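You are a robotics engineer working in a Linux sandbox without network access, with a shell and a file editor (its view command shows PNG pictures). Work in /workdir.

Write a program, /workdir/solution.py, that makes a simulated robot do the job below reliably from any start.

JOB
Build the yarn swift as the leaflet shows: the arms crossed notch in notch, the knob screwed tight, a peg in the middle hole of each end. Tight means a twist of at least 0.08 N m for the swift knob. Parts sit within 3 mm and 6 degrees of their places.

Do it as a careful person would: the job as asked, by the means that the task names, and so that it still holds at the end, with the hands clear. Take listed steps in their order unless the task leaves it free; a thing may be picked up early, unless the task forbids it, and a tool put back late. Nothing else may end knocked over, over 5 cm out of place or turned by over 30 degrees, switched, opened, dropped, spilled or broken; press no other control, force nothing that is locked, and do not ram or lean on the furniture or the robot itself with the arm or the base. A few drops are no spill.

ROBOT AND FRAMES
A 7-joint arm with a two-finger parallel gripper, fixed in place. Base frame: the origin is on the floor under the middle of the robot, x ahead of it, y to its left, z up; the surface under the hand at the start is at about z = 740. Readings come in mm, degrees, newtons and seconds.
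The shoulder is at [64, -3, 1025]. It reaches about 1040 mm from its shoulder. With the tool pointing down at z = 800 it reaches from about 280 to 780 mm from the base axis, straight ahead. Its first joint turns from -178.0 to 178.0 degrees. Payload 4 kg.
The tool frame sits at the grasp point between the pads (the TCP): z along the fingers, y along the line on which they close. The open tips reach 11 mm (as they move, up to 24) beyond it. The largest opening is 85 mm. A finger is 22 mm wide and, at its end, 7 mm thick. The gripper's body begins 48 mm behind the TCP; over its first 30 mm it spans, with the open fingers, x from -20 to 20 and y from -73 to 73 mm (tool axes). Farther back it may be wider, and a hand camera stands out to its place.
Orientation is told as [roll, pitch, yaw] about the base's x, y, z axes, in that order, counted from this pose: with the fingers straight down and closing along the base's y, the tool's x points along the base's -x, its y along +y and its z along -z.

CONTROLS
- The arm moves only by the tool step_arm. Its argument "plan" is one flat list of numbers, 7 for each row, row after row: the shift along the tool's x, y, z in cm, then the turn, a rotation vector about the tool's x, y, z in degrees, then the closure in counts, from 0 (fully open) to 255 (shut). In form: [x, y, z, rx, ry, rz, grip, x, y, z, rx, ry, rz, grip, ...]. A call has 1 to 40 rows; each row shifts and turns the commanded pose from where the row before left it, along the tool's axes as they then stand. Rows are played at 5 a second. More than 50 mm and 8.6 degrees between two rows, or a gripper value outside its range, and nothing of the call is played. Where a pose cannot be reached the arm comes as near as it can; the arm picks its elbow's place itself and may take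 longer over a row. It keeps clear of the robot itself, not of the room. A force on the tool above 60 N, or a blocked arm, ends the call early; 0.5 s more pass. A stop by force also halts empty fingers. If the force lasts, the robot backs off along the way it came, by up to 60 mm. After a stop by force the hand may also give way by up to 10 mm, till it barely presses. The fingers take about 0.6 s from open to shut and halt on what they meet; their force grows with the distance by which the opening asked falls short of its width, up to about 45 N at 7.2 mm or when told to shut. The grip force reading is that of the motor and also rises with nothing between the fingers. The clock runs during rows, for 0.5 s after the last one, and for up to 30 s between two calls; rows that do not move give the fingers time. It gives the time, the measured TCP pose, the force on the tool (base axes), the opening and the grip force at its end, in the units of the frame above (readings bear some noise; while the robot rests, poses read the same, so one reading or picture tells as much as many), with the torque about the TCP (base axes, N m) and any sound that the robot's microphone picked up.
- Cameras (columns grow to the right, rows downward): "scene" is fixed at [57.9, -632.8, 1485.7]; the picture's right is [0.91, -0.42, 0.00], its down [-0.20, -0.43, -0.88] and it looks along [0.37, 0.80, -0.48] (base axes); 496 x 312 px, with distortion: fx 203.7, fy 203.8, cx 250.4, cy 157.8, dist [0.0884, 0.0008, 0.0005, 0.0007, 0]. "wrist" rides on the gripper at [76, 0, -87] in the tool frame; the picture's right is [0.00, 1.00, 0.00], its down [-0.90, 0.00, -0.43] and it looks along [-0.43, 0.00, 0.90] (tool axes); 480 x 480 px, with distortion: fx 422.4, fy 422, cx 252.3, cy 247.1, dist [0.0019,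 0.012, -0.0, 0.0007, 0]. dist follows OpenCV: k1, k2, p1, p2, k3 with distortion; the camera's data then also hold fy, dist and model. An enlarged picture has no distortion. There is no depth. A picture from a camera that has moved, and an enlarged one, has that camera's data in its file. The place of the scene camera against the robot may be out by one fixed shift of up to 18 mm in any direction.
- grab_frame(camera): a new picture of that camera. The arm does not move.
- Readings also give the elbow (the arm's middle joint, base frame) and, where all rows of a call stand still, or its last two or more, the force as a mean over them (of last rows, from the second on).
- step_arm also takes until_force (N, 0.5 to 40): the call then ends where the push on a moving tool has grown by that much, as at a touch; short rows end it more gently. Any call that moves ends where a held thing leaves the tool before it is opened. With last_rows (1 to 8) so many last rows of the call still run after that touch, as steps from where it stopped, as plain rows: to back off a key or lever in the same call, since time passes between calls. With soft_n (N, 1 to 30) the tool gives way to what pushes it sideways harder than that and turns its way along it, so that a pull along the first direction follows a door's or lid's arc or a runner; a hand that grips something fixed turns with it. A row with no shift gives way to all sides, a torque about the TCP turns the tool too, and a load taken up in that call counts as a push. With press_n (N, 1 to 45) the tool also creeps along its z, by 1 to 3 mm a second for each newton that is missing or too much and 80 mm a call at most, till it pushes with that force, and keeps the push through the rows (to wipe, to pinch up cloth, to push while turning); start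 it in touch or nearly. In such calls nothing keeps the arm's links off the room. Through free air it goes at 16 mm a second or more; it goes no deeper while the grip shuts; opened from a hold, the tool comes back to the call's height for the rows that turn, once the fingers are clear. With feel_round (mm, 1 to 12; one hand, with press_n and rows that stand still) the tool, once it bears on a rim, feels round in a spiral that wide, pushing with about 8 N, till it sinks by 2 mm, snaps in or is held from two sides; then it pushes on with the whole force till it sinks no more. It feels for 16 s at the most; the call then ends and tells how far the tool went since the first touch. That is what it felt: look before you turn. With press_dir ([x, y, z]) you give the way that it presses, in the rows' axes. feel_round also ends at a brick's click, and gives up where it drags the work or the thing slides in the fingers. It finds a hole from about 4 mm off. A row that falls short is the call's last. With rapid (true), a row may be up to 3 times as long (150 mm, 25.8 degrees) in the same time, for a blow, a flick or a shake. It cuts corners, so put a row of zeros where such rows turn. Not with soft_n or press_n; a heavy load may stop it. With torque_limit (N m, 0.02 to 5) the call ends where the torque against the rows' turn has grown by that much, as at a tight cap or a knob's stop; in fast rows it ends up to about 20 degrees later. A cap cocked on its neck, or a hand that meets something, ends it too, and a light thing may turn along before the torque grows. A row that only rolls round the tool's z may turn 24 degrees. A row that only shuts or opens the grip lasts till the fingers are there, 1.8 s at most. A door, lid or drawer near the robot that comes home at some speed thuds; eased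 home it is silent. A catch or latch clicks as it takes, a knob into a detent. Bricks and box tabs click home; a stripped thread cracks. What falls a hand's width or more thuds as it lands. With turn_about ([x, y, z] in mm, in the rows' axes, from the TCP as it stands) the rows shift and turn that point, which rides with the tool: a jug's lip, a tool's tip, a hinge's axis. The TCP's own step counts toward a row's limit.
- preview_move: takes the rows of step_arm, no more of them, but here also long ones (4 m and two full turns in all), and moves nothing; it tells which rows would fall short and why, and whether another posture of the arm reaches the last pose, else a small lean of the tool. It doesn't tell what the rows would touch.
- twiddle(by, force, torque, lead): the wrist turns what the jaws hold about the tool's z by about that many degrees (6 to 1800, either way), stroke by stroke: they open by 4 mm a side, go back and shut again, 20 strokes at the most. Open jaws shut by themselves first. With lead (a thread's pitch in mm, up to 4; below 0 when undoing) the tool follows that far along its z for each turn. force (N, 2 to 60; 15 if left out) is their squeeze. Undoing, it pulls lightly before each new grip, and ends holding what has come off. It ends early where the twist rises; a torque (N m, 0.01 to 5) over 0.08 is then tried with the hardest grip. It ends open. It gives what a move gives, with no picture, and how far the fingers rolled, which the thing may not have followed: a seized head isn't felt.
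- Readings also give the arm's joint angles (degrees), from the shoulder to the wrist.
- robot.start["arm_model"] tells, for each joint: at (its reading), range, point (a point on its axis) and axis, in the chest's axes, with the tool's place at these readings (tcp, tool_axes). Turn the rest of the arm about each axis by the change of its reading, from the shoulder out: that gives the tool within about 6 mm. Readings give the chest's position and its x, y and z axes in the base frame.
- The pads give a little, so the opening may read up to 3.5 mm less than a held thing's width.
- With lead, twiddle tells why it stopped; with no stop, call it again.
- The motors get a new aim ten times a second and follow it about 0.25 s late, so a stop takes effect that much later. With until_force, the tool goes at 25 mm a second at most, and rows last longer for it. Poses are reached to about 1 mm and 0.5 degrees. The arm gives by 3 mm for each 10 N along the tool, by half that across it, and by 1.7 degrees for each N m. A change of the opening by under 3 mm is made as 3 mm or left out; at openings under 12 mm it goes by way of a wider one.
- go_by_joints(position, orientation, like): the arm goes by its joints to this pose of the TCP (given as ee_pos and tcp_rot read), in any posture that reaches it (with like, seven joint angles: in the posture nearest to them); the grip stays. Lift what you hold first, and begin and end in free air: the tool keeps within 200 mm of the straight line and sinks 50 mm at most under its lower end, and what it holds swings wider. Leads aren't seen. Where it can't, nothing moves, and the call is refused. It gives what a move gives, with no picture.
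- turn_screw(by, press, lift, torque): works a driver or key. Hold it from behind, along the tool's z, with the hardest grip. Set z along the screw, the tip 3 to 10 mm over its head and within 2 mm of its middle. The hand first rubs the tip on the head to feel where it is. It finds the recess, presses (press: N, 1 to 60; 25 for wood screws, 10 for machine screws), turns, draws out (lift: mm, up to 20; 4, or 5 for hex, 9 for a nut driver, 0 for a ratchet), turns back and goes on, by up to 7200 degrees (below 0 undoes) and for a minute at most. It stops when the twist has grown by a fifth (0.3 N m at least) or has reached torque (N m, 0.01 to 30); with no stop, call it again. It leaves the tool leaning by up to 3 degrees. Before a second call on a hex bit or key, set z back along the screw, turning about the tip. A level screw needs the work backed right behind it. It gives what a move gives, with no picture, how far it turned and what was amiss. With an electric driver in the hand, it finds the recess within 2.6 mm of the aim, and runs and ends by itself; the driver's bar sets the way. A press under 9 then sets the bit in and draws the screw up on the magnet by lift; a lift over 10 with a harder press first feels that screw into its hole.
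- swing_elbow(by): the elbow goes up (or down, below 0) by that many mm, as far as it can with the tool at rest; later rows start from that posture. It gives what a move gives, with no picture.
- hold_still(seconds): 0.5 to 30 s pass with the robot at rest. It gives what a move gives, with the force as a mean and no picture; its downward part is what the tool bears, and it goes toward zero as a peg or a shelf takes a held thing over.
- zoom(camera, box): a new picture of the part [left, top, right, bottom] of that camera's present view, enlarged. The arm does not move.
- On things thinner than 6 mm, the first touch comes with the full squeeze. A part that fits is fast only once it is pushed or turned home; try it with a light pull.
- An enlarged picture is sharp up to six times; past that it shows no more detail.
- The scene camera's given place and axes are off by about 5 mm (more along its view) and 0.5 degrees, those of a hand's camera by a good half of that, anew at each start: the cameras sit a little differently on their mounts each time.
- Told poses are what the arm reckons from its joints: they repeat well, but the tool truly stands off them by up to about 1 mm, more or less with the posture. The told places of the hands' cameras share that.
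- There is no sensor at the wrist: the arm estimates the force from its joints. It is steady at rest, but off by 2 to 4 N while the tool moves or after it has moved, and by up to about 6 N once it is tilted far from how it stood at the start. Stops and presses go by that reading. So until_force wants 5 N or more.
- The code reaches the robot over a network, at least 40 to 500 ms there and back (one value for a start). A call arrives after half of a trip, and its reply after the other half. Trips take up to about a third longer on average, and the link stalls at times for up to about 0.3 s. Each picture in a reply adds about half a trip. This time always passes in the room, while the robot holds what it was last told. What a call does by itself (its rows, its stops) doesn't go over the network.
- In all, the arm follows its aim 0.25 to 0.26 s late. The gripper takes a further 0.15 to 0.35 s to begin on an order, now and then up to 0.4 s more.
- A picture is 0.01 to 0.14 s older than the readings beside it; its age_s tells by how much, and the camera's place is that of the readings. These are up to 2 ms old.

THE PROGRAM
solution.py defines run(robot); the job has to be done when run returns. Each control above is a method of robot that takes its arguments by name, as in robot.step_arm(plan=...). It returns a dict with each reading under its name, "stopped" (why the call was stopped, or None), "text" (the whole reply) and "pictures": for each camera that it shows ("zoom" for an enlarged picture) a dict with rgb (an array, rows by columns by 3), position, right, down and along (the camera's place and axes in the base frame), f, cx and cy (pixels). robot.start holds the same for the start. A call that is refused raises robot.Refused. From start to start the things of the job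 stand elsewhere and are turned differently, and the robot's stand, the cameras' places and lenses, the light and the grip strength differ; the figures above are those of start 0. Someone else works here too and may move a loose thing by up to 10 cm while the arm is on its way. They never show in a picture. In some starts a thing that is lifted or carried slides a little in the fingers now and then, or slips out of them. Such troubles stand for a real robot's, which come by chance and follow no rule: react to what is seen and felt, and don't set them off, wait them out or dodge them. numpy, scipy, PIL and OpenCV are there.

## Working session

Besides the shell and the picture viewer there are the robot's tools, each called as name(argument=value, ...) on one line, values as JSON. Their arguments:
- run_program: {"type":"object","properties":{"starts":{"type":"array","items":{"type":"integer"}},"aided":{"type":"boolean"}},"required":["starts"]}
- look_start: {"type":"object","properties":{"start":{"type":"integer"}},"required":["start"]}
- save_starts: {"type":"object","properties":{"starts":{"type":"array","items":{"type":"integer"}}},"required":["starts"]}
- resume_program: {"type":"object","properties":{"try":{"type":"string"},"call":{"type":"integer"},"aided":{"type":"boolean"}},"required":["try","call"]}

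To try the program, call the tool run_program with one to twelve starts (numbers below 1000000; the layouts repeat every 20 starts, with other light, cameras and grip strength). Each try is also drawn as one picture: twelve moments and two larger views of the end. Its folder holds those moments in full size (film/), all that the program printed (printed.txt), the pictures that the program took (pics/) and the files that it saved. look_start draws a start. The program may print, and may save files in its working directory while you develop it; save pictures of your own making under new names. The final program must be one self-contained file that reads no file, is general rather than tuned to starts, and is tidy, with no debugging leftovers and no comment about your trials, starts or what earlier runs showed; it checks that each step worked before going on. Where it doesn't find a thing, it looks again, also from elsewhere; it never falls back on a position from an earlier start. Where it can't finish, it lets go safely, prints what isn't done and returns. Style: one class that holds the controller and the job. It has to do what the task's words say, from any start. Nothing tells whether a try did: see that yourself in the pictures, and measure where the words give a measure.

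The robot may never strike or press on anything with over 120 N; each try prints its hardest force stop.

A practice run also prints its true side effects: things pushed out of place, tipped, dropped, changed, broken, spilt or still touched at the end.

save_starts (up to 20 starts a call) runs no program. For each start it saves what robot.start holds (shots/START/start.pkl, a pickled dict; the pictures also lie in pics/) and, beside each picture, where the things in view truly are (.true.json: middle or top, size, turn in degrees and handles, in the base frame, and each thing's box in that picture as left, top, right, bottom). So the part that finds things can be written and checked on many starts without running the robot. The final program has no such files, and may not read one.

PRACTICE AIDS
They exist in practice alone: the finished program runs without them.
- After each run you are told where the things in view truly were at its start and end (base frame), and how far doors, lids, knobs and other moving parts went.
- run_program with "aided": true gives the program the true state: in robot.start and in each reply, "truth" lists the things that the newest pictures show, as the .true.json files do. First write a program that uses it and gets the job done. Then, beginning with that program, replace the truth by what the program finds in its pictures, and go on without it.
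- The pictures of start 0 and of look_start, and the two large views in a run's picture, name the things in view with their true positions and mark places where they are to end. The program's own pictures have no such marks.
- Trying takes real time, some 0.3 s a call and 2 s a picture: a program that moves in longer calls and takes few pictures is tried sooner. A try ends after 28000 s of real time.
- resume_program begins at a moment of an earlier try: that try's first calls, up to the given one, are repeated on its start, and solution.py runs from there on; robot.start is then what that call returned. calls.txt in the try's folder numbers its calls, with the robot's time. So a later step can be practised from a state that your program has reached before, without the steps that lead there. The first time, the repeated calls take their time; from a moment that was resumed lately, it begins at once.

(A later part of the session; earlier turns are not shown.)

```bash
cd /workdir && cat src/a_geometry.py src/c_arm.py
```

```text
"""Build the yarn swift: lower arm, upper arm, knob, then a peg in each middle hole.

Lengths are in mm and angles in degrees. A pose is a 4 x 4 matrix. Parts are found by fitting the outlines of
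their models to the pictures of the wrist camera, which is first calibrated on the parts themselves.
"""
from copy import copy
from itertools import combinations, product
from types import SimpleNamespace

import cv2
import numpy as np
from numpy.linalg import inv, norm
from scipy.ndimage import gaussian_filter1d
from scipy.optimize import least_squares
from scipy.spatial.transform import Rotation

X, Y, Z = np.eye(3)
FLAT = np.array([1.0, 1.0, 0.0])

# The bench. The board's frame lies under the foot, with x along the arms and y towards the leaflet.
TABLE, BOARD_THICKNESS = 740.0, 9.0
BOARD_EDGES = np.array([[-340.0, -205.0], [340.0, 135.0]])
BLOCK_SIZE, BLOCK_HEIGHT, PEG_SPACINGS = np.array([110.0, 120.0]), 15.0, (60.0, 70.0)
LEAFLET_DISTANCE, LEAFLET_SLOPE = 212.0, 0.27

# An arm: origin in its middle, x along it, the notch towards +z. Boxes are (low corner, high corner).
ARM_LENGTH, ARM_WIDTH, ARM_HEIGHT, NOTCH = 400.0, 26.0, 18.0, 27.0
ARM_BOXES = np.array([[[-200, -13, -9], [-NOTCH / 2, 13, 9]],
                      [[-NOTCH / 2, -13, -9], [NOTCH / 2, 13, 0]],
                      [[NOTCH / 2, -13, -9], [200, 13, 9]]])
OPEN_HOLES, MIDDLE_HOLE = (-185.0, -115.0, 115.0, 185.0), 150.0
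HOLE_RADIUS, BORE_RADIUS = 5.4, 4.5

# Turned parts: (radius, height) from the bottom of the axis to its top.
PROFILES = {
    "foot": np.array([(0, 0), (65, 0), (65, 10), (26, 22), (17, 36), (16, 40), (4, 40), (3.2, 72), (0, 72)]),
    "knob": np.array([(0, 0), (13, 0), (14.8, 1.8), (14.8, 18), (14, 21), (11, 24), (5, 26), (0, 26)]),
    "peg": np.array([(0, 0), (3.5, 0), (4.9, 2), (4.9, 14), (8.5, 14), (8.5, 17), (8, 20), (8, 88), (6.5, 92),
                     (6.5, 94), (9, 97), (9, 101), (6, 104), (0, 104)]),
}
WASHER_RADIUS, WASHER_TOP, STUD_TOP = 16.0, 40.0, 72.0
PIN_LENGTH, PEG_LENGTH = 14.0, 104.0
KNOB_HEIGHT, KNOB_SEAT, THREAD_PITCH = 26.0, 60.0, 1.25

ARMS = ("lower arm", "upper arm")
PEGS = ("first peg", "second peg", "third peg", "fourth peg")
HOLES = list(product(ARMS, (1, -1)))

# The openings with which the hand comes down on a part, and the heights along a turned part at which it may grip.
OPENINGS, TIGHT_OPENINGS = {"arm": 48.0, "knob": 50.0, "peg": 38.0}, {"arm": 31.0, "knob": 35.0, "peg": 24.0}
GRIP_HEIGHTS = {"knob": (13.0,), "peg": (72.0, 80.0, 45.0)}
WIDE_OPEN, HOVER, SLIDE = 85.0, 70.0, 40.0
# How far the hand may lean on a part that it fits, so that the camera sees the part's place.
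WORKING_LEANS = {"arm": (-22, 22), "knob": (-2, 2), "peg": (8, 32)}
KNOB_TORQUE, SKEW_LIMIT = 0.18, 3.0
# A peg that rubs on the stud's side of its hole wedges, so it is aimed a little outward. It goes down in steps, and
# is let go just before its collar would press on the arm.
PEG_OUTSET, PEG_STEP, PEG_DEPTH = 0.12, 2.0, 11.5
# How far a hole may sink before its peg counts as rubbing, and how far the arms can turn against each other.
TIP_LIMIT, NOTCH_PLAY = 1.0, 2.0

# How each part's colour stands out, as weights on log red, green and blue.
TINTS = {"arm": (1, 0, -1), "foot": (-1, 1, 0), "knob": (0.5, -1, 0.5), "peg": (1, -0.8, -0.2)}
# What marks an edge: weights on the step in the part's colour, in brightness and in anything.
RIMS = {"arm": (1, 0, 0.3), "foot": (1, 0, 0.3), "knob": (1, 0, 0.5), "peg": (0.5, 0, 0.7)}
HOLE, BRIGHTER, CREASE = (0.3, 1, 0.2), (0, 1, 0), (0, 0, 1)
# The share of its outline that a picture must bear out for a part to be taken as there, or as worth a closer look.
GOOD_FIT, FAIR_FIT = 0.58, 0.35


# ---------------------------------------------------------------- poses

def unit(vectors):
    return vectors / np.maximum(norm(vectors, axis=-1, keepdims=True), 1e-9)


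def turn(rotation_vector):
    return Rotation.from_rotvec(rotation_vector, degrees=True).as_matrix()


def turn_of(axes):
    return Rotation.from_matrix(axes).as_rotvec(degrees=True)


def kind_of(name):
    return name.split()[-1]


def pose_of(position=(0, 0, 0), axes=np.eye(3)):
    pose = np.eye(4)
    pose[:3, :3], pose[:3, 3] = axes, position
    return pose


def place(pose, points):
    return np.asarray(points, float) @ pose[:3, :3].T + pose[:3, 3]


def shifted(pose, shift):
    return pose_of(pose[:3, 3] + shift, pose[:3, :3])


def nudged(pose, step):
    """The pose shifted by step[:3] and turned about its own origin by step[3:], both in the outer axes."""
    return pose_of(pose[:3, 3] + step[:3], turn(step[3:]) @ pose[:3, :3])


def difference(pose, reference):
    """The step that nudges the reference onto the pose."""
    return np.r_[pose[:3, 3] - reference[:3, 3], turn_of(pose[:3, :3] @ reference[:3, :3].T)]


def wrap(angle):
    return (angle + 180) % 360 - 180


def heading(vector):
    return np.degrees(np.arctan2(vector[1], vector[0]))


def direction(angle):
    return turn(Z * angle) @ X


def angle_between(a, b):
    return np.degrees(np.arctan2(norm(np.cross(a, b)), a @ b))


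def swing(a, b):
    """The least turn that takes direction a to direction b."""
    return turn(unit(np.cross(a, b) + 1e-8 * X) * angle_between(a, b))


def tool_axes(yaw, lean=0.0, roll=0.0):
    """Tool axes; a positive lean swings the fingers towards the camera's side."""
    return Rotation.from_euler("ZXY", [yaw, roll, lean], degrees=True).as_matrix() @ np.diag([-1, 1, -1])


def tool_angles(axes):
    yaw, roll, lean = Rotation.from_matrix(axes @ np.diag([-1, 1, -1])).as_euler("ZXY", degrees=True)
    return np.array([yaw, lean, roll])


# ---------------------------------------------------------------- solids

def fingertip_reach(opening):
    """How far the tips stand beyond the TCP; the fingers swing on 57 mm links."""
    return 24 - 57 + np.sqrt(57 ** 2 - (opening / 2 - 5) ** 2)


def hand_boxes(opening):
    """Fingers, links, body and camera in the tool frame."""
    half, tip = opening / 2, fingertip_reach(opening)
    finger = np.array([[[-11, half, tip - 38], [11, half + 8, tip]],
                       [[-8, half + 6, tip - 55], [8, half + 15, tip - 13]],
                       [[-14, half + 3, tip - 58], [14, half + 24, tip - 34]],
                       [[-20, half / 2 + 12, -80], [20, half / 2 + 52, tip - 50]]])
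    other = np.sort(finger * [1, -1, 1], axis=1)
    body = [[[-20, -45, -80], [20, 45, -48]], [[-42, -48, -310], [42, 48, -78]]]
    camera = [[[40, -35, -130], [102, 35, -86]]]
    return np.concatenate([finger, other, body, camera])


def box_corners(boxes):
    return np.array([corner for box in boxes for corner in product(*box.T)], float)


def box_distance(boxes, points):
    """Signed distance of points from a set of boxes."""
    out = np.abs(points[..., None, :] - boxes.mean(axis=1)) - np.ptp(boxes, axis=1) / 2
    return (norm(np.maximum(out, 0), axis=-1) + np.minimum(out.max(axis=-1), 0)).min(axis=-1)


def distance(kind, points):
    """Signed distance, roughly, of points in a part's frame from that part."""
    if kind == "arm":
        return box_distance(ARM_BOXES, points)
    radii, heights = PROFILES[kind][1:-1].T
    sideways = norm(points[..., :2], axis=-1) - np.interp(points[..., 2], heights, radii)
    return np.maximum(sideways, np.abs(points[..., 2] - heights[-1] / 2) - heights[-1] / 2)


def spaced(start, end, step):
    """Evenly spaced points between two points, the ends left out."""
    count = max(1, round(norm(np.subtract(end, start)) / step))
    return start + (np.arange(count)[:, None] + 0.5) / count * np.subtract(end, start)


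def ring(count):
    angles = 2 * np.pi * (np.arange(count) + 0.5) / count
    return np.c_[np.cos(angles), np.sin(angles), np.zeros(count)]


def box_points(boxes, step):
    return np.array([point for low, high in boxes for point in product(
        *[np.linspace(a, b, 2 + int((b - a) / step)) for a, b in zip(low, high)])])


def surface(kind):
    """Points that cover a part, in its frame."""
    if kind == "arm":
        return box_points(ARM_BOXES, 8)
    profile = PROFILES[kind]
    steps = np.concatenate([profile[1:-1]] + [spaced(a, b, 7) for a, b in zip(profile, profile[1:])])
    return np.concatenate([ring(8 + int(radius)) * radius + Z * height for radius, height in steps])


SURFACES = {kind: surface(kind) for kind in TINTS}
MIDDLES = {kind: (points.min(axis=0) + points.max(axis=0)) / 2 * Z for kind, points in SURFACES.items()}


def resting(kind, axes, point):
    """A part in this turn, with its middle over a point and its lowest place at the point's height."""
    depth = ((SURFACES[kind] - MIDDLES[kind]) @ axes[2]).min()
    return pose_of(point - Z * depth - axes @ MIDDLES[kind], axes)


def tilt_of(pose):
    return angle_between(pose[:3, 2], Z)


def lookalikes(kind, pose, roll=90):
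    """A pose, and the others in which the part has much the same outline."""
    middle = pose_of(MIDDLES[kind])
    angles = range(0, 360, {"foot": 360, "arm": roll}.get(kind, 180))
    return [pose @ middle @ pose_of(axes=turn(X * angle)) @ inv(middle) for angle in angles]


def levelled(kind, pose, ground):
    """The nearest pose in which a part rests on level ground of this height."""
    axis = pose[:3, 2]
    axes = swing(axis, Z * np.sign(axis[2]) if abs(axis[2]) > 0.7 else axis * FLAT) @ pose[:3, :3]
    if kind == "arm":
        axes = swing(axes[:, 0], axes[:, 0] * FLAT) @ axes
    return resting(kind, axes, place(pose, MIDDLES[kind]) * FLAT + Z * ground)


def gap_of(kind, pose, other_kind, other):
    """Roughly how far apart two parts are."""
    return distance(kind, place(inv(pose) @ other, SURFACES[other_kind])).min()


# ---------------------------------------------------------------- outlines

def edge_set(points, tangents, outwards, mark, weight=1.0):
    """Rows of point, tangent, outward direction, edge mark and weight."""
    columns = np.broadcast_arrays(points, tangents, outwards, np.array(mark))
    return np.c_[np.hstack(columns), np.full(len(points), weight)]


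def circle_edges(centre, radius, count, mark, outward=1):
    spokes = ring(count)
    return edge_set(centre + radius * spokes, np.cross(Z, spokes), outward * spokes, mark)


def arm_outline(eye):
    """The edges of an arm that show from a viewpoint in its frame."""
    edges = []
    for index, box in enumerate(ARM_BOXES):
        for along, first, second in ((0, 1, 2), (1, 0, 2), (2, 0, 1)):
            if index == 1 and along != 0:
                continue
            for i, j in product((0, 1), repeat=2):
                ends = box.copy()
                ends[:, first], ends[:, second] = box[i, first], box[j, second]
                normals = np.eye(3)[[first, second]] * [[2 * i - 1], [2 * j - 1]]
                facing = normals @ (eye - ends[0])
                if facing[0] * facing[1] < 0:
                    points = spaced(ends[0], ends[1], 6 if along == 0 else 3)
                    in_notch = along != 0 and abs(ends[0, 0]) < NOTCH
                    if in_notch and ends[:, 2].min() < 0:
                        continue
                    edges.append(edge_set(points, np.eye(3)[along], normals.sum(axis=0),
                                          CREASE if in_notch else RIMS["arm"], 0.5 if facing.max() > -facing.min() else 0.15))
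    if abs(eye[2]) > 0.3 * abs(eye[1]) + ARM_HEIGHT:
        face = np.sign(eye[2]) * ARM_HEIGHT / 2
        edges += [circle_edges(np.array([s, 0, face]), HOLE_RADIUS, 24, HOLE, -1) for s in OPEN_HOLES]
        edges.append(circle_edges(Z * min(face, 0), BORE_RADIUS, 24, HOLE, -1))
    return np.concatenate(edges)


def turned_outline(kind, eye):
    """The silhouette of a turned part, and its sharpest creases, from a viewpoint in its frame."""
    profile = PROFILES[kind]
    slopes = unit(np.diff(profile, axis=0))
    normals = np.c_[slopes[:, 1], -slopes[:, 0]]
    edges = [circle_edges(Z * (WASHER_TOP - 0.5), WASHER_RADIUS, 100, BRIGHTER)] if kind == "foot" else []
    for k in range(1, len(profile) - 1):
        (radius, height), before, after = profile[k], normals[k - 1], normals[k]
        if before[0] * after[1] - before[1] * after[0] <= 0:
            continue
        spokes = ring(int(24 + 2 * radius))
        points = radius * spokes + Z * height
        faces = [spokes * normal[0] + Z * normal[1] for normal in (before, after)]
        front = [((eye - points) * face).sum(axis=1) > 0 for face in faces]
        parts = points, np.cross(Z, spokes), faces[0] + faces[1]
        if k == len(profile) - 2 and kind != "knob" and front[1].all():
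            edges.append(edge_set(*parts, CREASE))
        elif kind != "foot" or radius == profile[:, 0].max():
            edges.append(edge_set(*parts, RIMS[kind], 0.3 if kind == "foot" else 1)[front[0] != front[1]])
    for start, end, slope, normal in zip(profile, profile[1:], slopes, normals):
        if normal[0] < 0.1 or kind == "foot" or norm(eye[:2]) < 1:
            continue
        cosine = (start[0] - normal[1] / normal[0] * (eye[2] - start[1])) / norm(eye[:2])
        if abs(cosine) < 1:
            steps = spaced(start, end, 2.5)
            for side in (-1, 1):
                spoke = direction(heading(eye) + side * np.degrees(np.arccos(cosine)))
                edges.append(edge_set(steps[:, :1] * spoke + steps[:, 1:] * Z, slope[0] * spoke + slope[1] * Z,
                                      normal[0] * spoke + normal[1] * Z, RIMS[kind]))
    return np.concatenate(edges)


def outline(kind, eye):
    """Edges as rows of edge_set, without those that the part itself hides."""
    edges = arm_outline(eye) if kind == "arm" else turned_outline(kind, eye)
    rays = edges[:, None, :3] + unit(eye - edges[:, None, :3]) * np.geomspace(2, 100, 20)[:, None]
    return edges[distance(kind, rays).min(axis=1) > -0.2]


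# ---------------------------------------------------------------- the robot's arm

def links_of(start):
    """The shoulder's place, the lengths of the links, and joint ranges that keep off stretched postures."""
    model = start["arm_model"]
    points = np.array(model["point"] + [model["tcp"]]) + start["chest position"]
    low, high = np.array(model["range"]).T
    low[3], low[5] = 14, 6
    return SimpleNamespace(shoulder=np.r_[points[0, :2], points[1, 2]], low=low, high=high,
                           lengths=norm(points[[3, 5, 7]] - points[[1, 3, 5]], axis=1))


def posture(links, tool):
    """The joint angles, with the elbow straight up, that reach a pose; None where there are none."""
    (upper, fore, hand), along = links.lengths, tool[:3, 2]
    wrist = tool[:3, 3] - hand * along - links.shoulder
    cosine = (wrist @ wrist - upper ** 2 - fore ** 2) / (2 * upper * fore)
    if abs(cosine) > 1:
        return None
    elbow = np.arccos(cosine)
    lift = np.arccos(wrist[2] / norm(wrist)) - np.arctan2(fore * np.sin(elbow), upper + fore * cosine)
    outward = unit(wrist * FLAT)
    forearm, sideways = outward * np.sin(lift + elbow) + Z * np.cos(lift + elbow), np.cross(Z, outward)
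    twist = np.arctan2(-along @ sideways, along @ np.cross(sideways, forearm))
    hinge = sideways * np.cos(twist) + np.cross(sideways, forearm) * np.sin(twist)
    roll = np.arctan2(np.cross(hinge, tool[:3, 1]) @ along, -hinge @ tool[:3, 1])
    joints = np.degrees([np.arctan2(wrist[1], wrist[0]), lift, 0, elbow, twist,
                         np.arccos(np.clip(forearm @ along, -1, 1)), roll])
    return joints if ((joints > links.low) & (joints < links.high)).all() else None


def strain(links, tool):
    """How awkward a pose is for the arm: infinite at or near the limits of its joints."""
    joints = posture(links, tool)
    margin = -1 if joints is None else min((joints - links.low).min(), (links.high - joints).min())
    return np.inf if margin < 8 else 30 / margin + abs(joints[4]) / 60 + abs(joints[6]) / 90


def passable(links, poses):
    """Whether the arm can follow these poses without a jump in any joint."""
    joints = [posture(links, pose) for pose in poses]
    return all(angles is not None for angles in joints) and np.abs(np.diff(joints, axis=0)).max() < 50


def line(start, end, step, long_way=False):
    """Poses along a straight move, at most step mm apart, from the start to the end."""
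    first = tool_angles(start[:3, :3])
    change, shift = wrap(tool_angles(end[:3, :3]) - first), end[:3, 3] - start[:3, 3]
    change[0] -= long_way * np.copysign(360, change[0])
    count = 1 + int(max(norm(shift) / step, np.abs(change).sum() / np.clip(step / 4, 1, 8)))
    return [pose_of(start[:3, 3] + share * shift, tool_axes(*first + share * change))
            for share in np.linspace(0, 1, count + 1)]


def raised(pose, rise):
    return shifted(pose, Z * rise)


def gap_between(pose, other):
    """The distance and the angle between two poses."""
    return norm(difference(pose, other).reshape(2, 3), axis=1)
```

```bash
cd /workdir && grep RES runs/056*/log.txt | cut -c1-250; tail -5 runs/056*/printed.txt | cut -c1-200
```

```text
 111.7  RES 0 85 3.5 1.5 True None [-3.1, 1.5, 1.0] [403.0, 205.0, 758.0] -46.0 180
 128.7  RES 1 85 3.5 1.5 True None [-2.7, 0.2, -0.6] [405.0, 207.0, 758.0] -47.0 180
 147.3  RES 2 0 3.5 1.5 True None [0.6, 0.0, 0.3] [406.0, 209.0, 758.0] -47.0 180
 164.7  RES 3 0 3.5 1.5 True None [-2.0, 1.8, 1.3] [408.0, 210.0, 758.0] -48.0 180
 183.3  RES 4 85 5 3 True None [-10.6, -3.9, 7.4] [420.0, 222.0, 758.0] -50.0 180
 198.4  RES 5 85 5 3 True stopped in row 2: the force on the tool passed its limit at 71 N (the readings are from after the stop); the commanded pose is now the measured one [-1.1, -1.3, 3.4] [420.0, 221.0, 758.0] -50.0 180
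 215.1  RES 6 85 2.5 0.5 True None [-0.3, 0.4, 0.3] [420.0, 221.0, 758.0] -50.0 180
 231.9  RES 7 85 2.5 0.5 True None [-2.8, 2.3, 2.0] [420.0, 222.0, 758.0] -51.0 180
 247.7  RES 8 0 5 3 True None [-0.7, -0.9, -0.2] [422.0, 224.0, 758.0] -51.0 180
 263.5  RES 9 0 5 3 True None [-1.7, -1.2, 0.2] [424.0, 226.0, 758.0] -52.0 180
```

View /workdir/runs/056_start15/film.png

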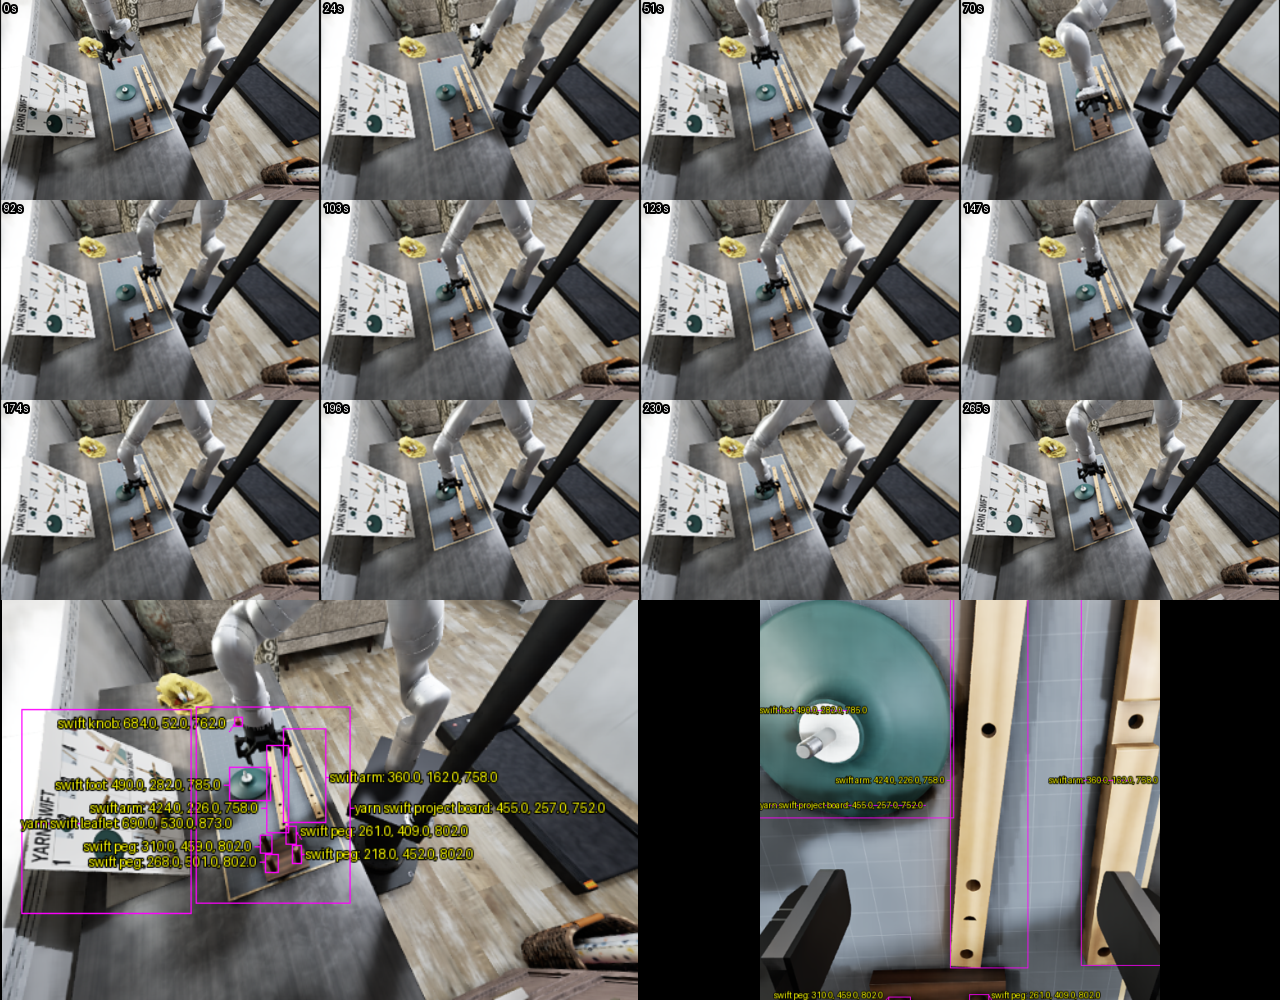

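```bash
cd /workdir && sed -n 1,620p src/d_job.py
```

```text
# ---------------------------------------------------------------- ways to hold and to lay parts

def arm_grasps(pose):
    """Tool poses across an arm, each with a cost: best beside its notch, with the camera over the bore."""
    square = min(pose[:3, 1], pose[:3, 2], key=lambda axis: abs(axis[2]))
    acrosses = [square] + [unit(np.cross(Z, pose[:3, 0]))] * int(abs(square[2]) > 0.2)
    depths = (17, 23) if abs(pose[2, 2]) > 0.9 else (25,)
    holds = [(32, 0), (50, 0), (40, 20), (70, 0), (45, -20)] + [(offset, 0) for offset in (100, 135, 165, 188, -188)]
    for (rank, ((offset, lean), across, depth)), side in product(enumerate(product(holds, acrosses, depths)), (1, -1)):
        x = side * pose[:3, 0]
        z = np.cross(x, across) * -np.sign(np.cross(x, across)[2])
        y = np.cross(z, x)
        cost = 2 * rank + 12 * (depth != depths[0])
        yield cost, pose_of(pose[:3, 3] - offset * x - depth * z, turn(y * lean) @ np.c_[x, y, z])


def turned_grasps(kind, pose):
    """Tool poses that close squarely on a turned part's axis, each with a cost."""
    axis = pose[:3, 2]
    yaws = range(0, 360, 15) if abs(axis[2]) > 0.95 else (heading(axis), heading(-axis))
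    if axis[2] > 0.95:
        offset, heights, leans = (0, 0, 0), GRIP_HEIGHTS[kind][:1], (15, 20, 25, 30, 10, 45, 0) if kind == "peg" else (0, 20, 35)
    else:
        offset, heights, leans = (4, 0, -17), GRIP_HEIGHTS[kind], (-28, -15, 0, -40, 15, 30, 50)
    for (rank, (height, lean)), yaw in product(enumerate(product(heights, leans)), yaws):
        axes = tool_axes(yaw, lean)
        axes = swing(axes[:, 1], axes[:, 1] - axes[:, 1] @ axis * axis) @ axes
        yield 2 * rank, pose_of(place(pose, Z * height) + axes @ offset, axes)


def balanced(pose, tool):
    """Whether a grasp is near enough to a part's middle to lift it; farther out, an arm twists out of the fingers."""
    return norm((tool - pose)[:2, 3]) < 88


def spun(pose, axis, step=15):
    return [nudged(pose, np.r_[0, 0, 0, axis * angle]) for angle in range(0, 360, step)]


def orbited(pose, centre, angle):
    """The pose turned about the upright line through a point."""
    return pose_of(centre, turn(Z * angle)) @ pose_of(-centre) @ pose


def onto_axis(pose, target):
    """A turned part's pose moved by the least turn onto that of a target."""
    return pose_of(target[:3, 3], swing(pose[:3, 2], target[:3, 2]) @ pose[:3, :3])


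class SwiftBuilder:
    """Drives the robot and builds the swift. A RuntimeError is a mishap to look into and then try again."""

    def __init__(self, robot):
        self.robot = robot
        self.links = links_of(robot.start)
        self.parts = {}
        self.held = self.handled = self.in_hand = self.board = self.block = None
        self.floor = TABLE + BOARD_THICKNESS
        self.asked = WIDE_OPEN
        self.calibrated = self.surveyed = self.tight = self.heard_fall = False
        self.note(robot.start)
        self.mount = told_mount(robot.start["pictures"]["wrist"], self.tool)
        self.hints = self.glance(robot.start["pictures"]["scene"])

    # ------------------------------------------------------------ moving

    def note(self, reply):
        """Take in the readings of a call, and tell why it stopped."""
        axes = Rotation.from_euler("xyz", reply["tcp_rot"], degrees=True).as_matrix() @ tool_axes(0)
        self.tool, self.force, self.opening = pose_of(reply["ee_pos"], axes), reply["ft_force"], reply["grip_width"]
        self.aim = self.tool
        self.heard_fall |= "thud" in str(reply.get("heard"))
        if self.held:
            self.parts[self.held] = self.tool @ self.in_hand
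            if self.opening < 8:
                name, self.held = self.held, None
                raise RuntimeError(f"the {name} slipped out of the fingers")
        return reply.get("stopped")

    def follow(self, poses, gain=0.4, **options):
        """Play the steps between these poses, and come to rest.

        The joints stick and slip, so only part of the error that is left goes into the start of the next move.
        """
        closure = max(0, round(255 * (1 - self.asked / WIDE_OPEN)))
        rows, reached = [], poses[0]
        for pose in poses[1:] + poses[-1:]:
            step = inv(reached) @ pose
            shift, rotation = step[:3, 3].round(1), turn_of(step[:3, :3]).round(2)
            rows.append([*shift / 10, *rotation, closure])
            reached = reached @ pose_of(shift, turn(rotation))
        for first in range(0, len(rows), 40):
            stopped = self.note(self.robot.step_arm(plan=np.ravel(rows[first:first + 40]).tolist(), **options))
            if stopped:
                return stopped
        if "press_n" not in options and (gap_between(self.tool, reached) < (3, 2)).all():
            self.aim = nudged(reached, gain * (len(poses) > 1) * difference(self.tool, reached))
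        return None

    def move(self, goal, step=20, **options):
        return self.follow(line(self.aim, goal, step), **options)

    def rise(self, height, step=20):
        self.move(raised(self.aim, height), step)

    def set_opening(self, opening):
        if opening != self.asked:
            self.asked = opening
            self.follow([self.aim])

    def settle(self, goal, rises=(), again=3):
        """Come down on a pose by way of these heights over it, and land anew while the hand ends beside it."""
        for rise in (*rises, 0):
            self.move(raised(goal, rise), 8)
        for _ in range(again):
            if (np.abs(difference(self.tool, goal)) < (0.35, 0.35, 0.5, 0.35, 0.35, 0.35)).all():
                break
            self.follow(line(self.aim, raised(goal, 2.5), 8) + line(raised(goal, 2.5), goal, 8))

    def feel_to(self, goal, step=5, limit=8):
        """Move gently to a pose; False where something is in the way."""
        before, last = self.force, self.tool
        for attempt in range(6):
            if not self.move(goal, step, until_force=limit):
                return gap_between(self.tool, goal)[0] < 4
            if norm(np.subtract(self.force, before)) > limit or attempt and gap_between(self.tool, last)[0] < 1:
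                break
            last = self.tool
        return gap_between(self.tool, goal)[0] < 1

    def route(self, start, goal):
        """The lowest clear way: straight up, across, and straight down."""
        step = 16 if self.held else 30
        lowest = min(start[2, 3], goal[2, 3])
        for height, long_way in product(np.arange(lowest, max(lowest + 1, TABLE + 360), 12), (False, True)):
            above = [raised(pose, max(0, height - pose[2, 3])) for pose in (start, goal)]
            legs = line(start, above[0], step), line(*above, step, long_way), line(above[1], goal, step)
            poses = sum(legs, [])
            if passable(self.links, poses) and all(self.free(pose) for pose in legs[1][:1] + legs[1][::-1]):
                return poses
        return None

    def travel(self, goal):
        poses = self.route(self.aim, goal)
        if not poses:
            legs = [self.route(self.aim, self.hub()), self.route(self.hub(), goal)]
            if not all(legs):
                raise RuntimeError("there is no clear way")
            poses = legs[0] + legs[1]
        stopped = self.follow(poses)
        if stopped or (gap_between(self.tool, goal) > (6, 3)).any():
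            raise RuntimeError(f"the hand did not arrive: {stopped or 'out of reach'}")

    def hub(self):
        """A high pose in the middle of the work, with room to turn."""
        outward = unit(((self.hints[0] if self.board is None else self.board[:3, 3]) - self.links.shoulder) * FLAT)
        return pose_of(self.links.shoulder * FLAT + 470 * outward + Z * (TABLE + 330), tool_axes(heading(-outward), 15))

    def unwind(self):
        """Rise, and go by the joints to the hub with the elbow straight up."""
        self.rise(max(0, TABLE + 240 - self.tool[2, 3]))
        goal = self.hub()
        angles = Rotation.from_matrix(goal[:3, :3] @ tool_axes(0)).as_euler("xyz", degrees=True)
        try:
            self.note(self.robot.go_by_joints(position=goal[:3, 3].tolist(), orientation=angles.tolist(),
                                              like=posture(self.links, goal).tolist()))
        except self.robot.Refused:
            self.move(goal)

    # ------------------------------------------------------------ room to move

    def ground(self, points):
        """The height of the table, the board or the pegs' block under points."""
        if self.board is None:
            return np.full(np.shape(points)[:-1], self.floor)
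        local = place(inv(self.board), points)[..., :2]
        heights = np.where(((local > BOARD_EDGES[0] - 4) & (local < BOARD_EDGES[1] + 4)).all(axis=-1), self.floor, TABLE)
        if self.block is not None:
            heights = heights + BLOCK_HEIGHT * (np.abs(local - self.block) < BLOCK_SIZE / 2 + 2).all(axis=-1)
        return heights

    def room(self, tool, opening, skip=None, load=None):
        """How far the hand, with a part in it, is from the other parts and the leaflet, and how high over the ground."""
        boxes = hand_boxes(opening)
        corners = place(tool, box_corners(boxes))
        if load is not None:
            corners = np.r_[corners, place(tool @ load, SURFACES[kind_of(skip)])]
        gaps = [100.0]
        if self.board is not None:
            behind = place(inv(self.board), corners)[:, 1]
            gaps.append((LEAFLET_DISTANCE + LEAFLET_SLOPE * (corners[:, 2] - TABLE) - behind).min())
        for kind, pose in self.others(skip):
            points = place(pose, SURFACES[kind])
            points = points[points[:, 2] > corners[:, 2].min() - 40]
            gaps.append(box_distance(boxes, place(inv(tool), points)).min(initial=100))
            if load is not None:
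                gaps.append(distance(kind_of(skip), place(inv(tool @ load), points)).min(initial=100))
        return min(gaps), (corners[:, 2] - self.ground(corners)).min()

    def free(self, tool):
        """Whether the hand as it is may pass through this pose."""
        gap, height = self.room(tool, self.opening, self.held, self.in_hand if self.held else None)
        return gap > 12 and height > 25

    def accessible(self, tool, opening, margin, skip=None):
        """Whether the open hand can come straight down to this pose."""
        rooms = (self.room(raised(tool, rise), opening, skip) for rise in (0, 20, 45, HOVER))
        return (np.isfinite(strain(self.links, raised(tool, HOVER)))
                and all(gap > margin and height > 1.5 for gap, height in rooms))

    # ------------------------------------------------------------ seeing

    def others(self, name):
        return [(kind_of(other), pose) for other, pose in self.parts.items() if other != name]

    def look(self, point=None, width=None):
        """A picture from the wrist; with a width, an enlarged one of so many mm round a point."""
        if width is None:
            picture = self.robot.grab_frame(camera="wrist")["pictures"]["wrist"]
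        else:
            whole = make_view(self.robot.start["pictures"]["wrist"], self.tool, self.opening, self.mount)
            picture = self.robot.zoom(camera="wrist", box=box_round(whole, point, width))["pictures"]["zoom"]
        return make_view(picture, self.tool, self.opening, self.mount)

    def viewpoint(self, target, span, aside=0, lean=25):
        """A pose that has a point in the middle of the picture, as near to the wish as the arm and the room allow."""
        outward = heading(self.links.shoulder - target)
        changes = product((0, 25, -25, 50, -50, 80, -80, 120, -120), (0, 12, -12, 24, -25, 36), (0, 60, 120))
        for more_aside, more_lean, farther in sorted(changes, key=lambda change: np.abs(change) @ (1, 2, 1)):
            axes = tool_axes(outward + aside + more_aside, lean + more_lean)
            sight = axes @ self.mount[:3, 2]
            tool = pose_of(target - (span + farther) * sight - axes @ self.mount[:3, 3], axes)
            if np.isfinite(strain(self.links, tool)) and (np.array(self.room(tool, self.opening)) > (25, 50)).all():
                return tool
        return None

    def looks(self, *wishes, width=None):
        """Pictures from those of the wished viewpoints that can be reached."""
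        for target, *wish in wishes:
            tool = self.viewpoint(target, *wish)
            if tool is None:
                continue
            try:
                self.travel(tool)
            except RuntimeError:
                self.unwind()
            else:
                yield self.look(target, width)

    def refit(self, name, views, spread, reach, guesses=()):
        """Correct a part's pose from pictures, trying other guesses too; False where they do not show it."""
        found = max((fit(views, kind_of(name), guess, spread, reach, self.others(name))
                     for guess in (self.parts[name], *guesses)), key=lambda found: found.score * (found.amount > 12))
        if found.score > GOOD_FIT and found.amount > 12:
            self.parts[name] = found.pose
            return True
        return False

    def still_there(self, name, view):
        """Follow small moves of a part that rests on something."""
        return self.refit(name, [view], (3, 3, 0.3, 0.2, 0.2, 2 if name in ARMS else 0.01), 4)

    def check_hold(self, views):
        """Measure how the held part sits in the fingers, where it may have slid or swung."""
        def best(slides, spread, reach):
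            guesses = [self.tool @ pose_of((x, 0, z), turn(Y * angle)) @ self.in_hand for angle, (x, z) in slides]
            fits = [fit(views, kind_of(self.held), guess, spread, reach, self.others(self.held), self.tool)
                    for guess in guesses]
            return max((found for found in fits if found.amount >= 0.5 * fits[0].amount),
                       key=lambda found: found.score + 0.03 * (found is fits[0]))

        found = best(product((0, 4, -4), [(0, 0)]), (1.5, 0.5, 1.5, 0.6, 2, 0.6), 2.5)
        if found.score < GOOD_FIT + 0.1:
            slid = best(product((0, 8, -8, 18, -18), ((0, 0), (-4, 8), (8, 0), (-8, 0))), (6, 0.6, 6, 0.6, 8, 0.6), 6)
            found = max(found, slid, key=lambda found: found.score)
        if found.score < GOOD_FIT - 0.1:
            raise RuntimeError(f"the {self.held} does not show in the fingers as it should")
        self.parts[self.held], self.in_hand = found.pose, inv(self.tool) @ found.pose

    # ------------------------------------------------------------ finding

    def glance(self, picture):
        """Where to look first: the places within reach where the scene camera shows the foot's colour, then below."""
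        view = make_view(picture, self.tool, self.opening, told_mount(picture, self.tool))
        points = find_blobs(view, "foot", self.floor, 65, 0.08) + [self.tool[:3, 3] * FLAT + Z * self.floor]
        return [point for point in points[:-1] if 300 < norm((point - self.links.shoulder) * FLAT) < 800] + points[-1:]
< truncated lines 289-358 >
...calibrated, and take the guess that fits best."""
        kind = kind_of(name)
        middle = place(guesses[0], MIDDLES[kind])
        far = norm((middle - self.links.shoulder) * FLAT) > 0.65 * self.links.lengths[:2].sum()
        wishes = [(middle, 320, 0, 25), (middle, 320, 30, 50) if far else (middle, 320, 60, 0)]
        views = list(self.looks(*wishes[:1 + self.calibrated], width={"knob": 110, "peg": 170}.get(kind)))
        fits = self.rough_fits(name, views, guesses)
        if fits:
            fits += self.rough_fits(name, views, lookalikes(kind, fits[0].pose, 30))
        best = max(fits, key=lambda found: found.score, default=None)
        if best is None or best.score < GOOD_FIT:
            return False
        self.parts[name] = best.pose
        self.lay(name, views)
        return True

    def sweep(self, near=None):
        """Pictures of the whole bench, beginning near a point: from above, then from the side."""
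        if self.board is None:
            ahead = heading(self.hints[0] - self.links.shoulder)
            targets = self.hints + [self.links.shoulder * FLAT + 560 * direction(ahead + aside) + Z * self.floor
                                    for aside in (25, -25, 50, -50)]
        else:
            targets = list(place(self.board, [(x, y, 0) for y in (-70, 90) for x in (0, 170, -170, 330, -330)]))
        if near is not None:
            targets = [near * FLAT + Z * self.floor] + sorted(targets, key=lambda target: norm(target - near))
        for span, aside, lean in ((460, 0, 25), (340, 80, 5)):
            yield from self.looks(*[(target, span, aside, lean) for target in targets])

    def find(self, name, near=None):
        """Find a part near a point or where it last was, or else anywhere on the bench."""
        kind, last = kind_of(name), self.parts.pop(name, None)
        likely, tried = [], []
        if last is not None:
            near = place(last, MIDDLES[kind])
            likely = [[last], [levelled(kind, pose, self.ground(near)) for pose in lookalikes(kind, last)]]
        for view in self.sweep(near):
            groups = [self.rough_fits(name, [view], guesses) for guesses in self.sightings(name, view) + likely]
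            for fits in sorted(filter(None, groups), key=lambda fits: -fits[0].score):
                spot, score = place(fits[0].pose, MIDDLES[kind]) * FLAT, fits[0].score
                if score > max([FAIR_FIT] + [old + 0.05 for other, old in tried if norm(other - spot) < 40]):
                    if self.confirm(name, [found.pose for found in fits[:10]]):
                        return
                    tried.append((spot, score))
        raise LookupError(f"the {name} is nowhere to be seen")

    def seek(self, name):
        """Find a part that is not needed just now."""
        try:
            self.find(name)
        except LookupError as trouble:
            print(f"Going on, though {trouble}.")

    def sort_arms(self):
        """The arms are alike: the lower one is that whose notch looks up."""
        if set(ARMS) <= self.parts.keys():
            poses = [self.parts[name] for name in ARMS]
            self.parts.update(zip(ARMS, sorted(poses, key=lambda pose: (round(tilt_of(pose) / 90), -pose[2, 3]))))

    def find_pegs(self):
        """Find the pegs that stand in their block, and the board's direction from their pattern."""
        for view in self.sweep(place(self.board, X * BOARD_EDGES[0, 0] * 0.8)):
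            for centre in find_blobs(view, "peg", self.floor + BLOCK_HEIGHT, 60, 0.1, self.others(None)):
                top = centre * FLAT + Z * (self.floor + 1 + PEG_LENGTH)
                views = list(self.looks((top, 190, 0, 25), (top, 190, 70, 15)))
                fits = [fit(views, "peg", pose_of(head - Z * PEG_LENGTH), (3, 3, 0.3, 0.1, 0.1, 0.01), 3)
                        for head in find_heads(views, top, 200)] if views else []
                fits = sorted((found for found in fits if found.score > GOOD_FIT), key=lambda found: -found.score)
                if len(fits) >= 3:
                    self.parts.update(zip(PEGS, [found.pose for found in fits]))
                    places = [found.pose[:3, 3] for found in fits[:4]]
                    errors = [wrap(4 * (heading(b - a) - heading(self.board[:3, 0]))) / 4
                              for a, b in combinations(places, 2) if np.abs(norm(b - a) - PEG_SPACINGS).min() < 3]
                    self.board = nudged(self.board, np.r_[0, 0, 0, Z * np.median(errors or [0])])
                    local = place(inv(self.board), places)[:, :2]
                    self.block = (local.min(axis=0) + local.max(axis=0)) / 2
                    return
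        raise LookupError("the pegs are nowhere to be seen")

    def calibrate_camera(self):
        """Find how the camera sits on the hand, from the foot and the arms seen in several turns of it."""
        target = (self.parts["foot"][:3, 3] + self.parts["upper arm"][:3, 3]) / 2
        views = list(self.looks((target, 330, 0, 25), (target, 290, 80, 0), (target, 230, 0, 12), (target, 290, -80, 0)))
        for reach in (8, 3, 2):
            sightings = []
            for name in ("foot", *ARMS):
                kind = kind_of(name)
                self.parts[name] = levelled(kind, self.parts[name], self.floor)
                spread = (reach, reach, 0.5, 0.05, 0.05, 2 if name in ARMS else 0.01)
                fits = [fit([view], kind, self.parts[name], spread, reach, self.others(name)) for view in views]
                sightings += [(name, self.parts[name], found.matches[0]) for found in fits if found.score > FAIR_FIT]
            if len(sightings) < 6:
                raise RuntimeError("too little was seen to calibrate the camera")
            self.mount, self.floor = calibrate(sightings, self.mount, self.floor)
            for view in views:
                view.camera = view.tool @ self.mount
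            for name in ("foot", *ARMS):
                kind = kind_of(name)
                self.parts[name], *others = [levelled(kind, pose, self.floor) for pose in lookalikes(kind, self.parts[name])]
                self.refit(name, views, (4, 4, 0.02, 0.02, 0.02, 1 if name in ARMS else 0.01), max(reach, 5), others)
        self.calibrated = True

    def survey(self):
        """Find all the parts and calibrate the camera."""
        self.parts.clear()
        self.find("foot")
        foot = self.parts["foot"][:3, 3] * FLAT + Z * self.floor
        self.board = pose_of(foot, turn(Z * (heading(foot - self.links.shoulder) - 90)))
        for name in ARMS:
            self.find(name, place(self.board, -70 * Y))
        self.calibrate_camera()
        self.sort_arms()
        along = self.parts["upper arm"][:3, 0]
        self.board = pose_of(self.parts["foot"][:3, 3] * FLAT + Z * self.floor,
                             turn(Z * heading(along * np.sign(along @ self.board[:3, 0]))))
        self.find_pegs()
        self.find("knob", place(self.board, X * BOARD_EDGES[1, 0] * 0.75))
        self.surveyed = True
        for name in PEGS:
            if name not in self.parts:
                self.seek(name)

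    def look_round(self):
        """Check that every part is where it is thought to be; find those that are not, and one whose handling failed."""
        def in_place(name):
            spread = (1.5, 1.5, 0.3, 0.3, 0.3, 0.3)
            fits = [fit([view], kind_of(name), self.parts[name], spread, 3, self.others(name)) for view in views]
            return name != self.handled and sum(found.amount * (found.score - GOOD_FIT) for found in fits) > 0

        def on_stud():
            return [arm for arm in ARMS if self.seated(arm) and any(
                self.track_cross(arm, views, 8, turns) is not None for turns in ((0, 3, -3), range(-42, 43, 4)))]

        self.set_opening(WIDE_OPEN)
        self.heard_fall = False
        views = list(self.looks(*[(place(self.board, (x, 0, 40)), 370) for x in (0, -170, 170)]))
        stack, foot, arms = self.cross() + ["knob"] * self.tight, self.parts["foot"], on_stud()
        if not self.refit("foot", views[:1], (3, 3, 0.02, 0.02, 0.02, 0.01), 5) and not arms:
            self.find("foot")
        shift = (self.parts["foot"] - foot)[:3, 3] * FLAT
        self.parts.update({name: shifted(self.parts[name], shift) for name in stack})
        sure = ["foot"] + ["knob", *ARMS] * self.tight + [arm for arm in on_stud() if arm != self.handled]
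        astray = {name: self.parts[name] for name in self.parts if name not in sure and not in_place(name)}
        self.parts = {name: pose for name, pose in self.parts.items() if name not in astray}
        for name in sorted(astray, key=lambda name: name in PEGS):
            self.parts[name] = astray[name]
            self.seek(name)
        self.handled = None
        self.sort_arms()

    # ------------------------------------------------------------ handling

    def supposing(self, parts):
        """A copy to plan with, which takes the parts to be elsewhere."""
        twin = copy(self)
        twin.parts = parts
        return twin

    def top_side(self, name):
        """The direction of that side of a part which belongs on top."""
        return self.parts[name][:3, 2] * (-1 if name == "upper arm" else 1)

    def grasps(self, name):
        """The grasps that the arm can reach, the easiest first, raised till the fingertips clear the ground."""
        kind, pose = kind_of(name), self.parts[name]
        tips = box_corners(hand_boxes(10 if kind == "peg" else 26)[[0, 4]])
        bottom = place(pose, SURFACES[kind])[:, 2].min()
        ranked = []
        for cost, tool in arm_grasps(pose) if kind == "arm" else turned_grasps(kind, pose):
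            corners = place(tool, tips)
            tool = raised(tool, max(0, (np.maximum(self.ground(corners), bottom) + 2.5 - corners[:, 2]).max()))
            ranked.append((cost + strain(self.links, tool), tool))
        return [tool for cost, tool in sorted(ranked, key=lambda entry: entry[0]) if np.isfinite(cost)]

    def delivery(self, name, tool, goals, margins=(8, 3)):
        """Of a part's goals, the one that is easiest to reach when it is held from this pose of the tool."""
        ends = [goal @ inv(self.parts[name]) @ tool for goal in goals]
        costs = [strain(self.links, end) if end[2, 2] < 0.05 and end[2, 0] > -0.7 else np.inf for end in ends]
        for margin, index in product(margins, np.argsort(costs)):
            if np.isfinite(costs[index]) and self.accessible(ends[index], OPENINGS[kind_of(name)], margin, name):
                return goals[index]
        return None

    def plan(self, name, goals):
        """A grasp and an opening with which a part can be taken to one of its goals, which depend on the grasp."""
        kind = kind_of(name)
        fits = (OPENINGS[kind], 7), (OPENINGS[kind], 3), (TIGHT_OPENINGS[kind], 1)
        for (opening, margin), tool in product(fits, self.grasps(name)):
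            if (self.accessible(tool, opening, margin)
                    and self.delivery(name, tool, goals(name, tool), [max(margin, 3)]) is not None):
                gaps = [self.room(raised(tool, rise), opening, name, inv(tool) @ self.parts[name])[0]
                        for rise in (0, 15, 30, 45)]
                if min(gaps) > min(gaps[0], 0) - 3:
                    return tool, opening
        return None

    def grasp(self, name, goals):
        """Shut the fingers on a part, following it if it is moved meanwhile; False where no grasp will do."""
        self.handled = name
        for _ in range(5):
            plan = self.plan(name, goals)
            if plan is None:
                return False
            tool, opening = plan
            in_hand = inv(tool) @ self.parts[name]
            self.set_opening(opening)
            self.travel(raised(tool, HOVER))
            if self.still_there(name, self.look()):
                goal = self.parts[name] @ inv(in_hand)
                if opening < OPENINGS[kind_of(name)]:
                    self.settle(raised(goal, 32))
                if self.feel_to(raised(goal, 6)) and self.still_there(name, self.look()):
                    self.settle(self.parts[name] @ inv(in_hand), (3,))
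                    self.set_opening(0)
                    if self.opening > 12:
                        self.held, self.in_hand = name, inv(self.tool) @ self.parts[name]
                        return True
                    self.set_opening(opening)
                self.rise(tool[2, 3] + HOVER - self.tool[2, 3])
            self.set_opening(WIDE_OPEN)
            self.find(name)
        raise RuntimeError(f"the {name} could not be gripped")

    def lift(self):
        name, start = self.held, self.aim
        if not self.feel_to(raised(start, 25), limit=10):
            self.move(start, 5)
            self.release()
            raise RuntimeError(f"the {name} is caught")
        self.check_hold([self.look()])

    def release(self, back=0):
        """Open the fingers, a little at first, draw them back and up, and look."""
        name, self.held = self.held, None
        self.set_opening(self.opening + 5)
        self.set_opening(OPENINGS[kind_of(name)])
        if back:
            self.move(self.aim @ pose_of(-back * Z), 8)
        self.rise(HOVER - back)
        return self.look()

    def free_spots(self, name, axes):
        """Poses for a part on the board, in easy reach and clear of the other parts and of the cross to be."""
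        kind = kind_of(name)
        spots = product((0, 50, -30), (-115, -145, -170)) if kind == "arm" else product((105, -105, 150, -150), (-70, 75))
        poses = [resting(kind, axes, spot) for spot in place(self.board, [(x, y, 0.3) for x, y in spots])
                 if norm((spot - self.links.shoulder) * FLAT) < self.links.lengths[:2].sum() - 45]
        return [pose for pose in poses if all(gap_of(kind, pose, *other) > 20 for other in self.others(name))]

    def parkings(self, name, tool):
        """Goals on the board that bring a part the right way up, or as near to it as one grasp can."""
        kind, pose, top = kind_of(name), self.parts[name], self.top_side(name)
        wrong = angle_between(top, Z)
        if kind != "arm":
            axes = (turn(tool[:3, 1] * 90) if kind == "knob" and wrong > 125 else swing(top, Z)) @ pose[:3, :3]
            return [orbited(spot, place(spot, MIDDLES[kind]), angle)
                    for spot in self.free_spots(name, axes) for angle in range(0, 360, 30)]
        if not balanced(pose, tool):
            return []
        # An arm that is not the right way up is set on its edge, leaning so far that it tips on.
        rolls = [0] if wrong < 45 else [68, -68] if wrong > 135 else [np.copysign(50, np.cross(top, Z) @ pose[:3, 0])]
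        level = turn(Z * -self.skew(name)) @ levelled(kind, pose, 0)[:3, :3]
        spots = [spot for roll in rolls for spot in self.free_spots(name, level @ turn(X * roll))]
```

```bash
cd /workdir && sed -n 286,360p src/d_job.py
```

```text
        view = make_view(picture, self.tool, self.opening, told_mount(picture, self.tool))
        points = find_blobs(view, "foot", self.floor, 65, 0.08) + [self.tool[:3, 3] * FLAT + Z * self.floor]
        return [point for point in points[:-1] if 300 < norm((point - self.links.shoulder) * FLAT) < 800] + points[-1:]

    def guesses(self, kind, view, point, turns, height=0):
        """Poses, in these turns and at a height over the ground, of a part whose middle shows at a point."""
        sight = (point - view.camera[:3, 3]) / (point[2] - view.camera[2, 3])
        poses = [resting(kind, axes, point * FLAT + Z * (self.ground(point) + height)) for axes in turns]
        return [shifted(pose, sight * FLAT * (place(pose, MIDDLES[kind])[2] - point[2])) for pose in poses]

    def sightings(self, name, view):
        """For each thing in a picture that may be this part, the poses that it may have."""
        kind, others = kind_of(name), self.others(name)
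        if kind == "foot":
            return [[pose_of(point * FLAT + Z * self.floor + shift) for shift in (*ring(6) * 28, *ring(3) * 8)]
                    for point in find_blobs(view, kind, self.floor + 10, 65, 0.08)]
        if kind == "knob":
            turns = [np.eye(3), turn(X * 180)] + [turn(Z * angle) @ turn(Y * 90) for angle in range(0, 360, 45)]
            lying = [self.guesses(kind, view, point, turns)
                     for point in find_blobs(view, kind, self.floor + 15, 15, 0.15, others)]
            return lying + ([[raised(self.seat(name), rise) for rise in (0, 6, 12)]] if self.cross() else [])
        if kind == "peg":
            turns = [turn(Z * way) @ turn(Y * tilt) for way, tilt in product((0, 180), (90, 65, 115))]
            lying = [self.guesses(kind, view, middle, turn(Z * angle) @ turns)
                     + self.guesses(kind, view, middle, turn(Z * angle) @ turns[::3], WASHER_TOP + ARM_HEIGHT)
                     for middle, angle in find_bars(view, kind, self.floor + 9, PEG_LENGTH - 10, 16, 0.08, others)]
            heads = find_heads([view], *field_of(view, self.floor + PEG_LENGTH))
            holes = [[self.hole(arm, end)] for arm, end in HOLES if self.seated(arm)]
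            return lying + [[pose_of(head - Z * PEG_LENGTH)] for head in heads] + holes
        turns = [turn(X * roll) for roll in (0, 180, 90, 35, -35)]
        lying = [[pose for along in (0, 25, -25, 50, -50, 75, -75)
                  for pose in self.guesses(kind, view, middle + along * direction(angle), turn(Z * angle) @ turns)]
                 for middle, angle in find_bars(view, kind, self.floor + 15, ARM_LENGTH, ARM_WIDTH, 0.08, others)]
        return lying + ([spun(self.seat("lower arm"), Z, 6)[:30]] if self.surveyed and "foot" in self.parts else [])

    def vacant(self, name, pose):
        """Whether a part may be in this pose: before the leaflet, and not where one of its kind is known to be."""
        kind = kind_of(name)
        middle = place(pose, MIDDLES[kind])
        if self.calibrated and place(inv(self.board), middle)[1] > LEAFLET_DISTANCE:
            return False
        return all(norm(middle - place(other, MIDDLES[kind])) > 12 or kind == "arm" and abs(pose[:3, 0] @ other[:3, 0]) < 0.9
                   for other_kind, other in self.others(name) if other_kind == kind)

    def unrest(self, name, pose):
        """How far a part in this pose would hang in the air or lie sunk in the bench."""
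        points = place(pose, SURFACES[kind_of(name)])
        ground = self.ground(points)
        gaps = [(points[:, 2] - ground).min()] + [gap_of(*other, kind_of(name), pose) for other in self.others(name)]
        return max(min(gaps), (np.minimum(ground, self.floor) - points[:, 2]).max())

    def rough_fits(self, name, views, guesses):
        """Fits from each guess, the best first. More outline counts for more; in two views a part must rest on something."""
        kind = kind_of(name)
        spread = (15, 15, 3, 1, 1, 0.01) if kind == "foot" else (15, 15, 6, 8, 8, 12)
        fits = [fit(views, kind, guess, spread, 14 if kind != "knob" else 8, self.others(name)) for guess in guesses]
        fits = [found for found in fits if found.amount > 20 and self.vacant(name, found.pose)]
        for found in fits:
            found.score += 0.06 * np.log(found.amount / max(other.amount for other in fits))
            if len(views) > 1:
                found.score -= np.clip(0.03 * (self.unrest(name, found.pose) - 2), 0, 0.2)
        return sorted(fits, key=lambda found: -found.score)

    def lay(self, name, views):
        """Take a part that nearly lies level on the ground as lying exactly so, where the pictures agree."""
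        kind, pose = kind_of(name), self.parts[name]
        self.parts[name] = levelled(kind, pose, self.ground(place(pose, MIDDLES[kind])))
        near = (gap_between(self.parts[name], pose) < ((8, 12) if kind == "knob" else (3, 2))).all()
        if not (near and self.refit(name, views, (3, 3, 0.05, 0.05, 0.05, 2), 3)):
            self.parts[name] = pose

    def confirm(self, name, guesses):
        """Look closely, from two sides once the camera is calibrated, and take the guess that fits best."""
        kind = kind_of(name)
        middle = place(guesses[0], MIDDLES[kind])
```

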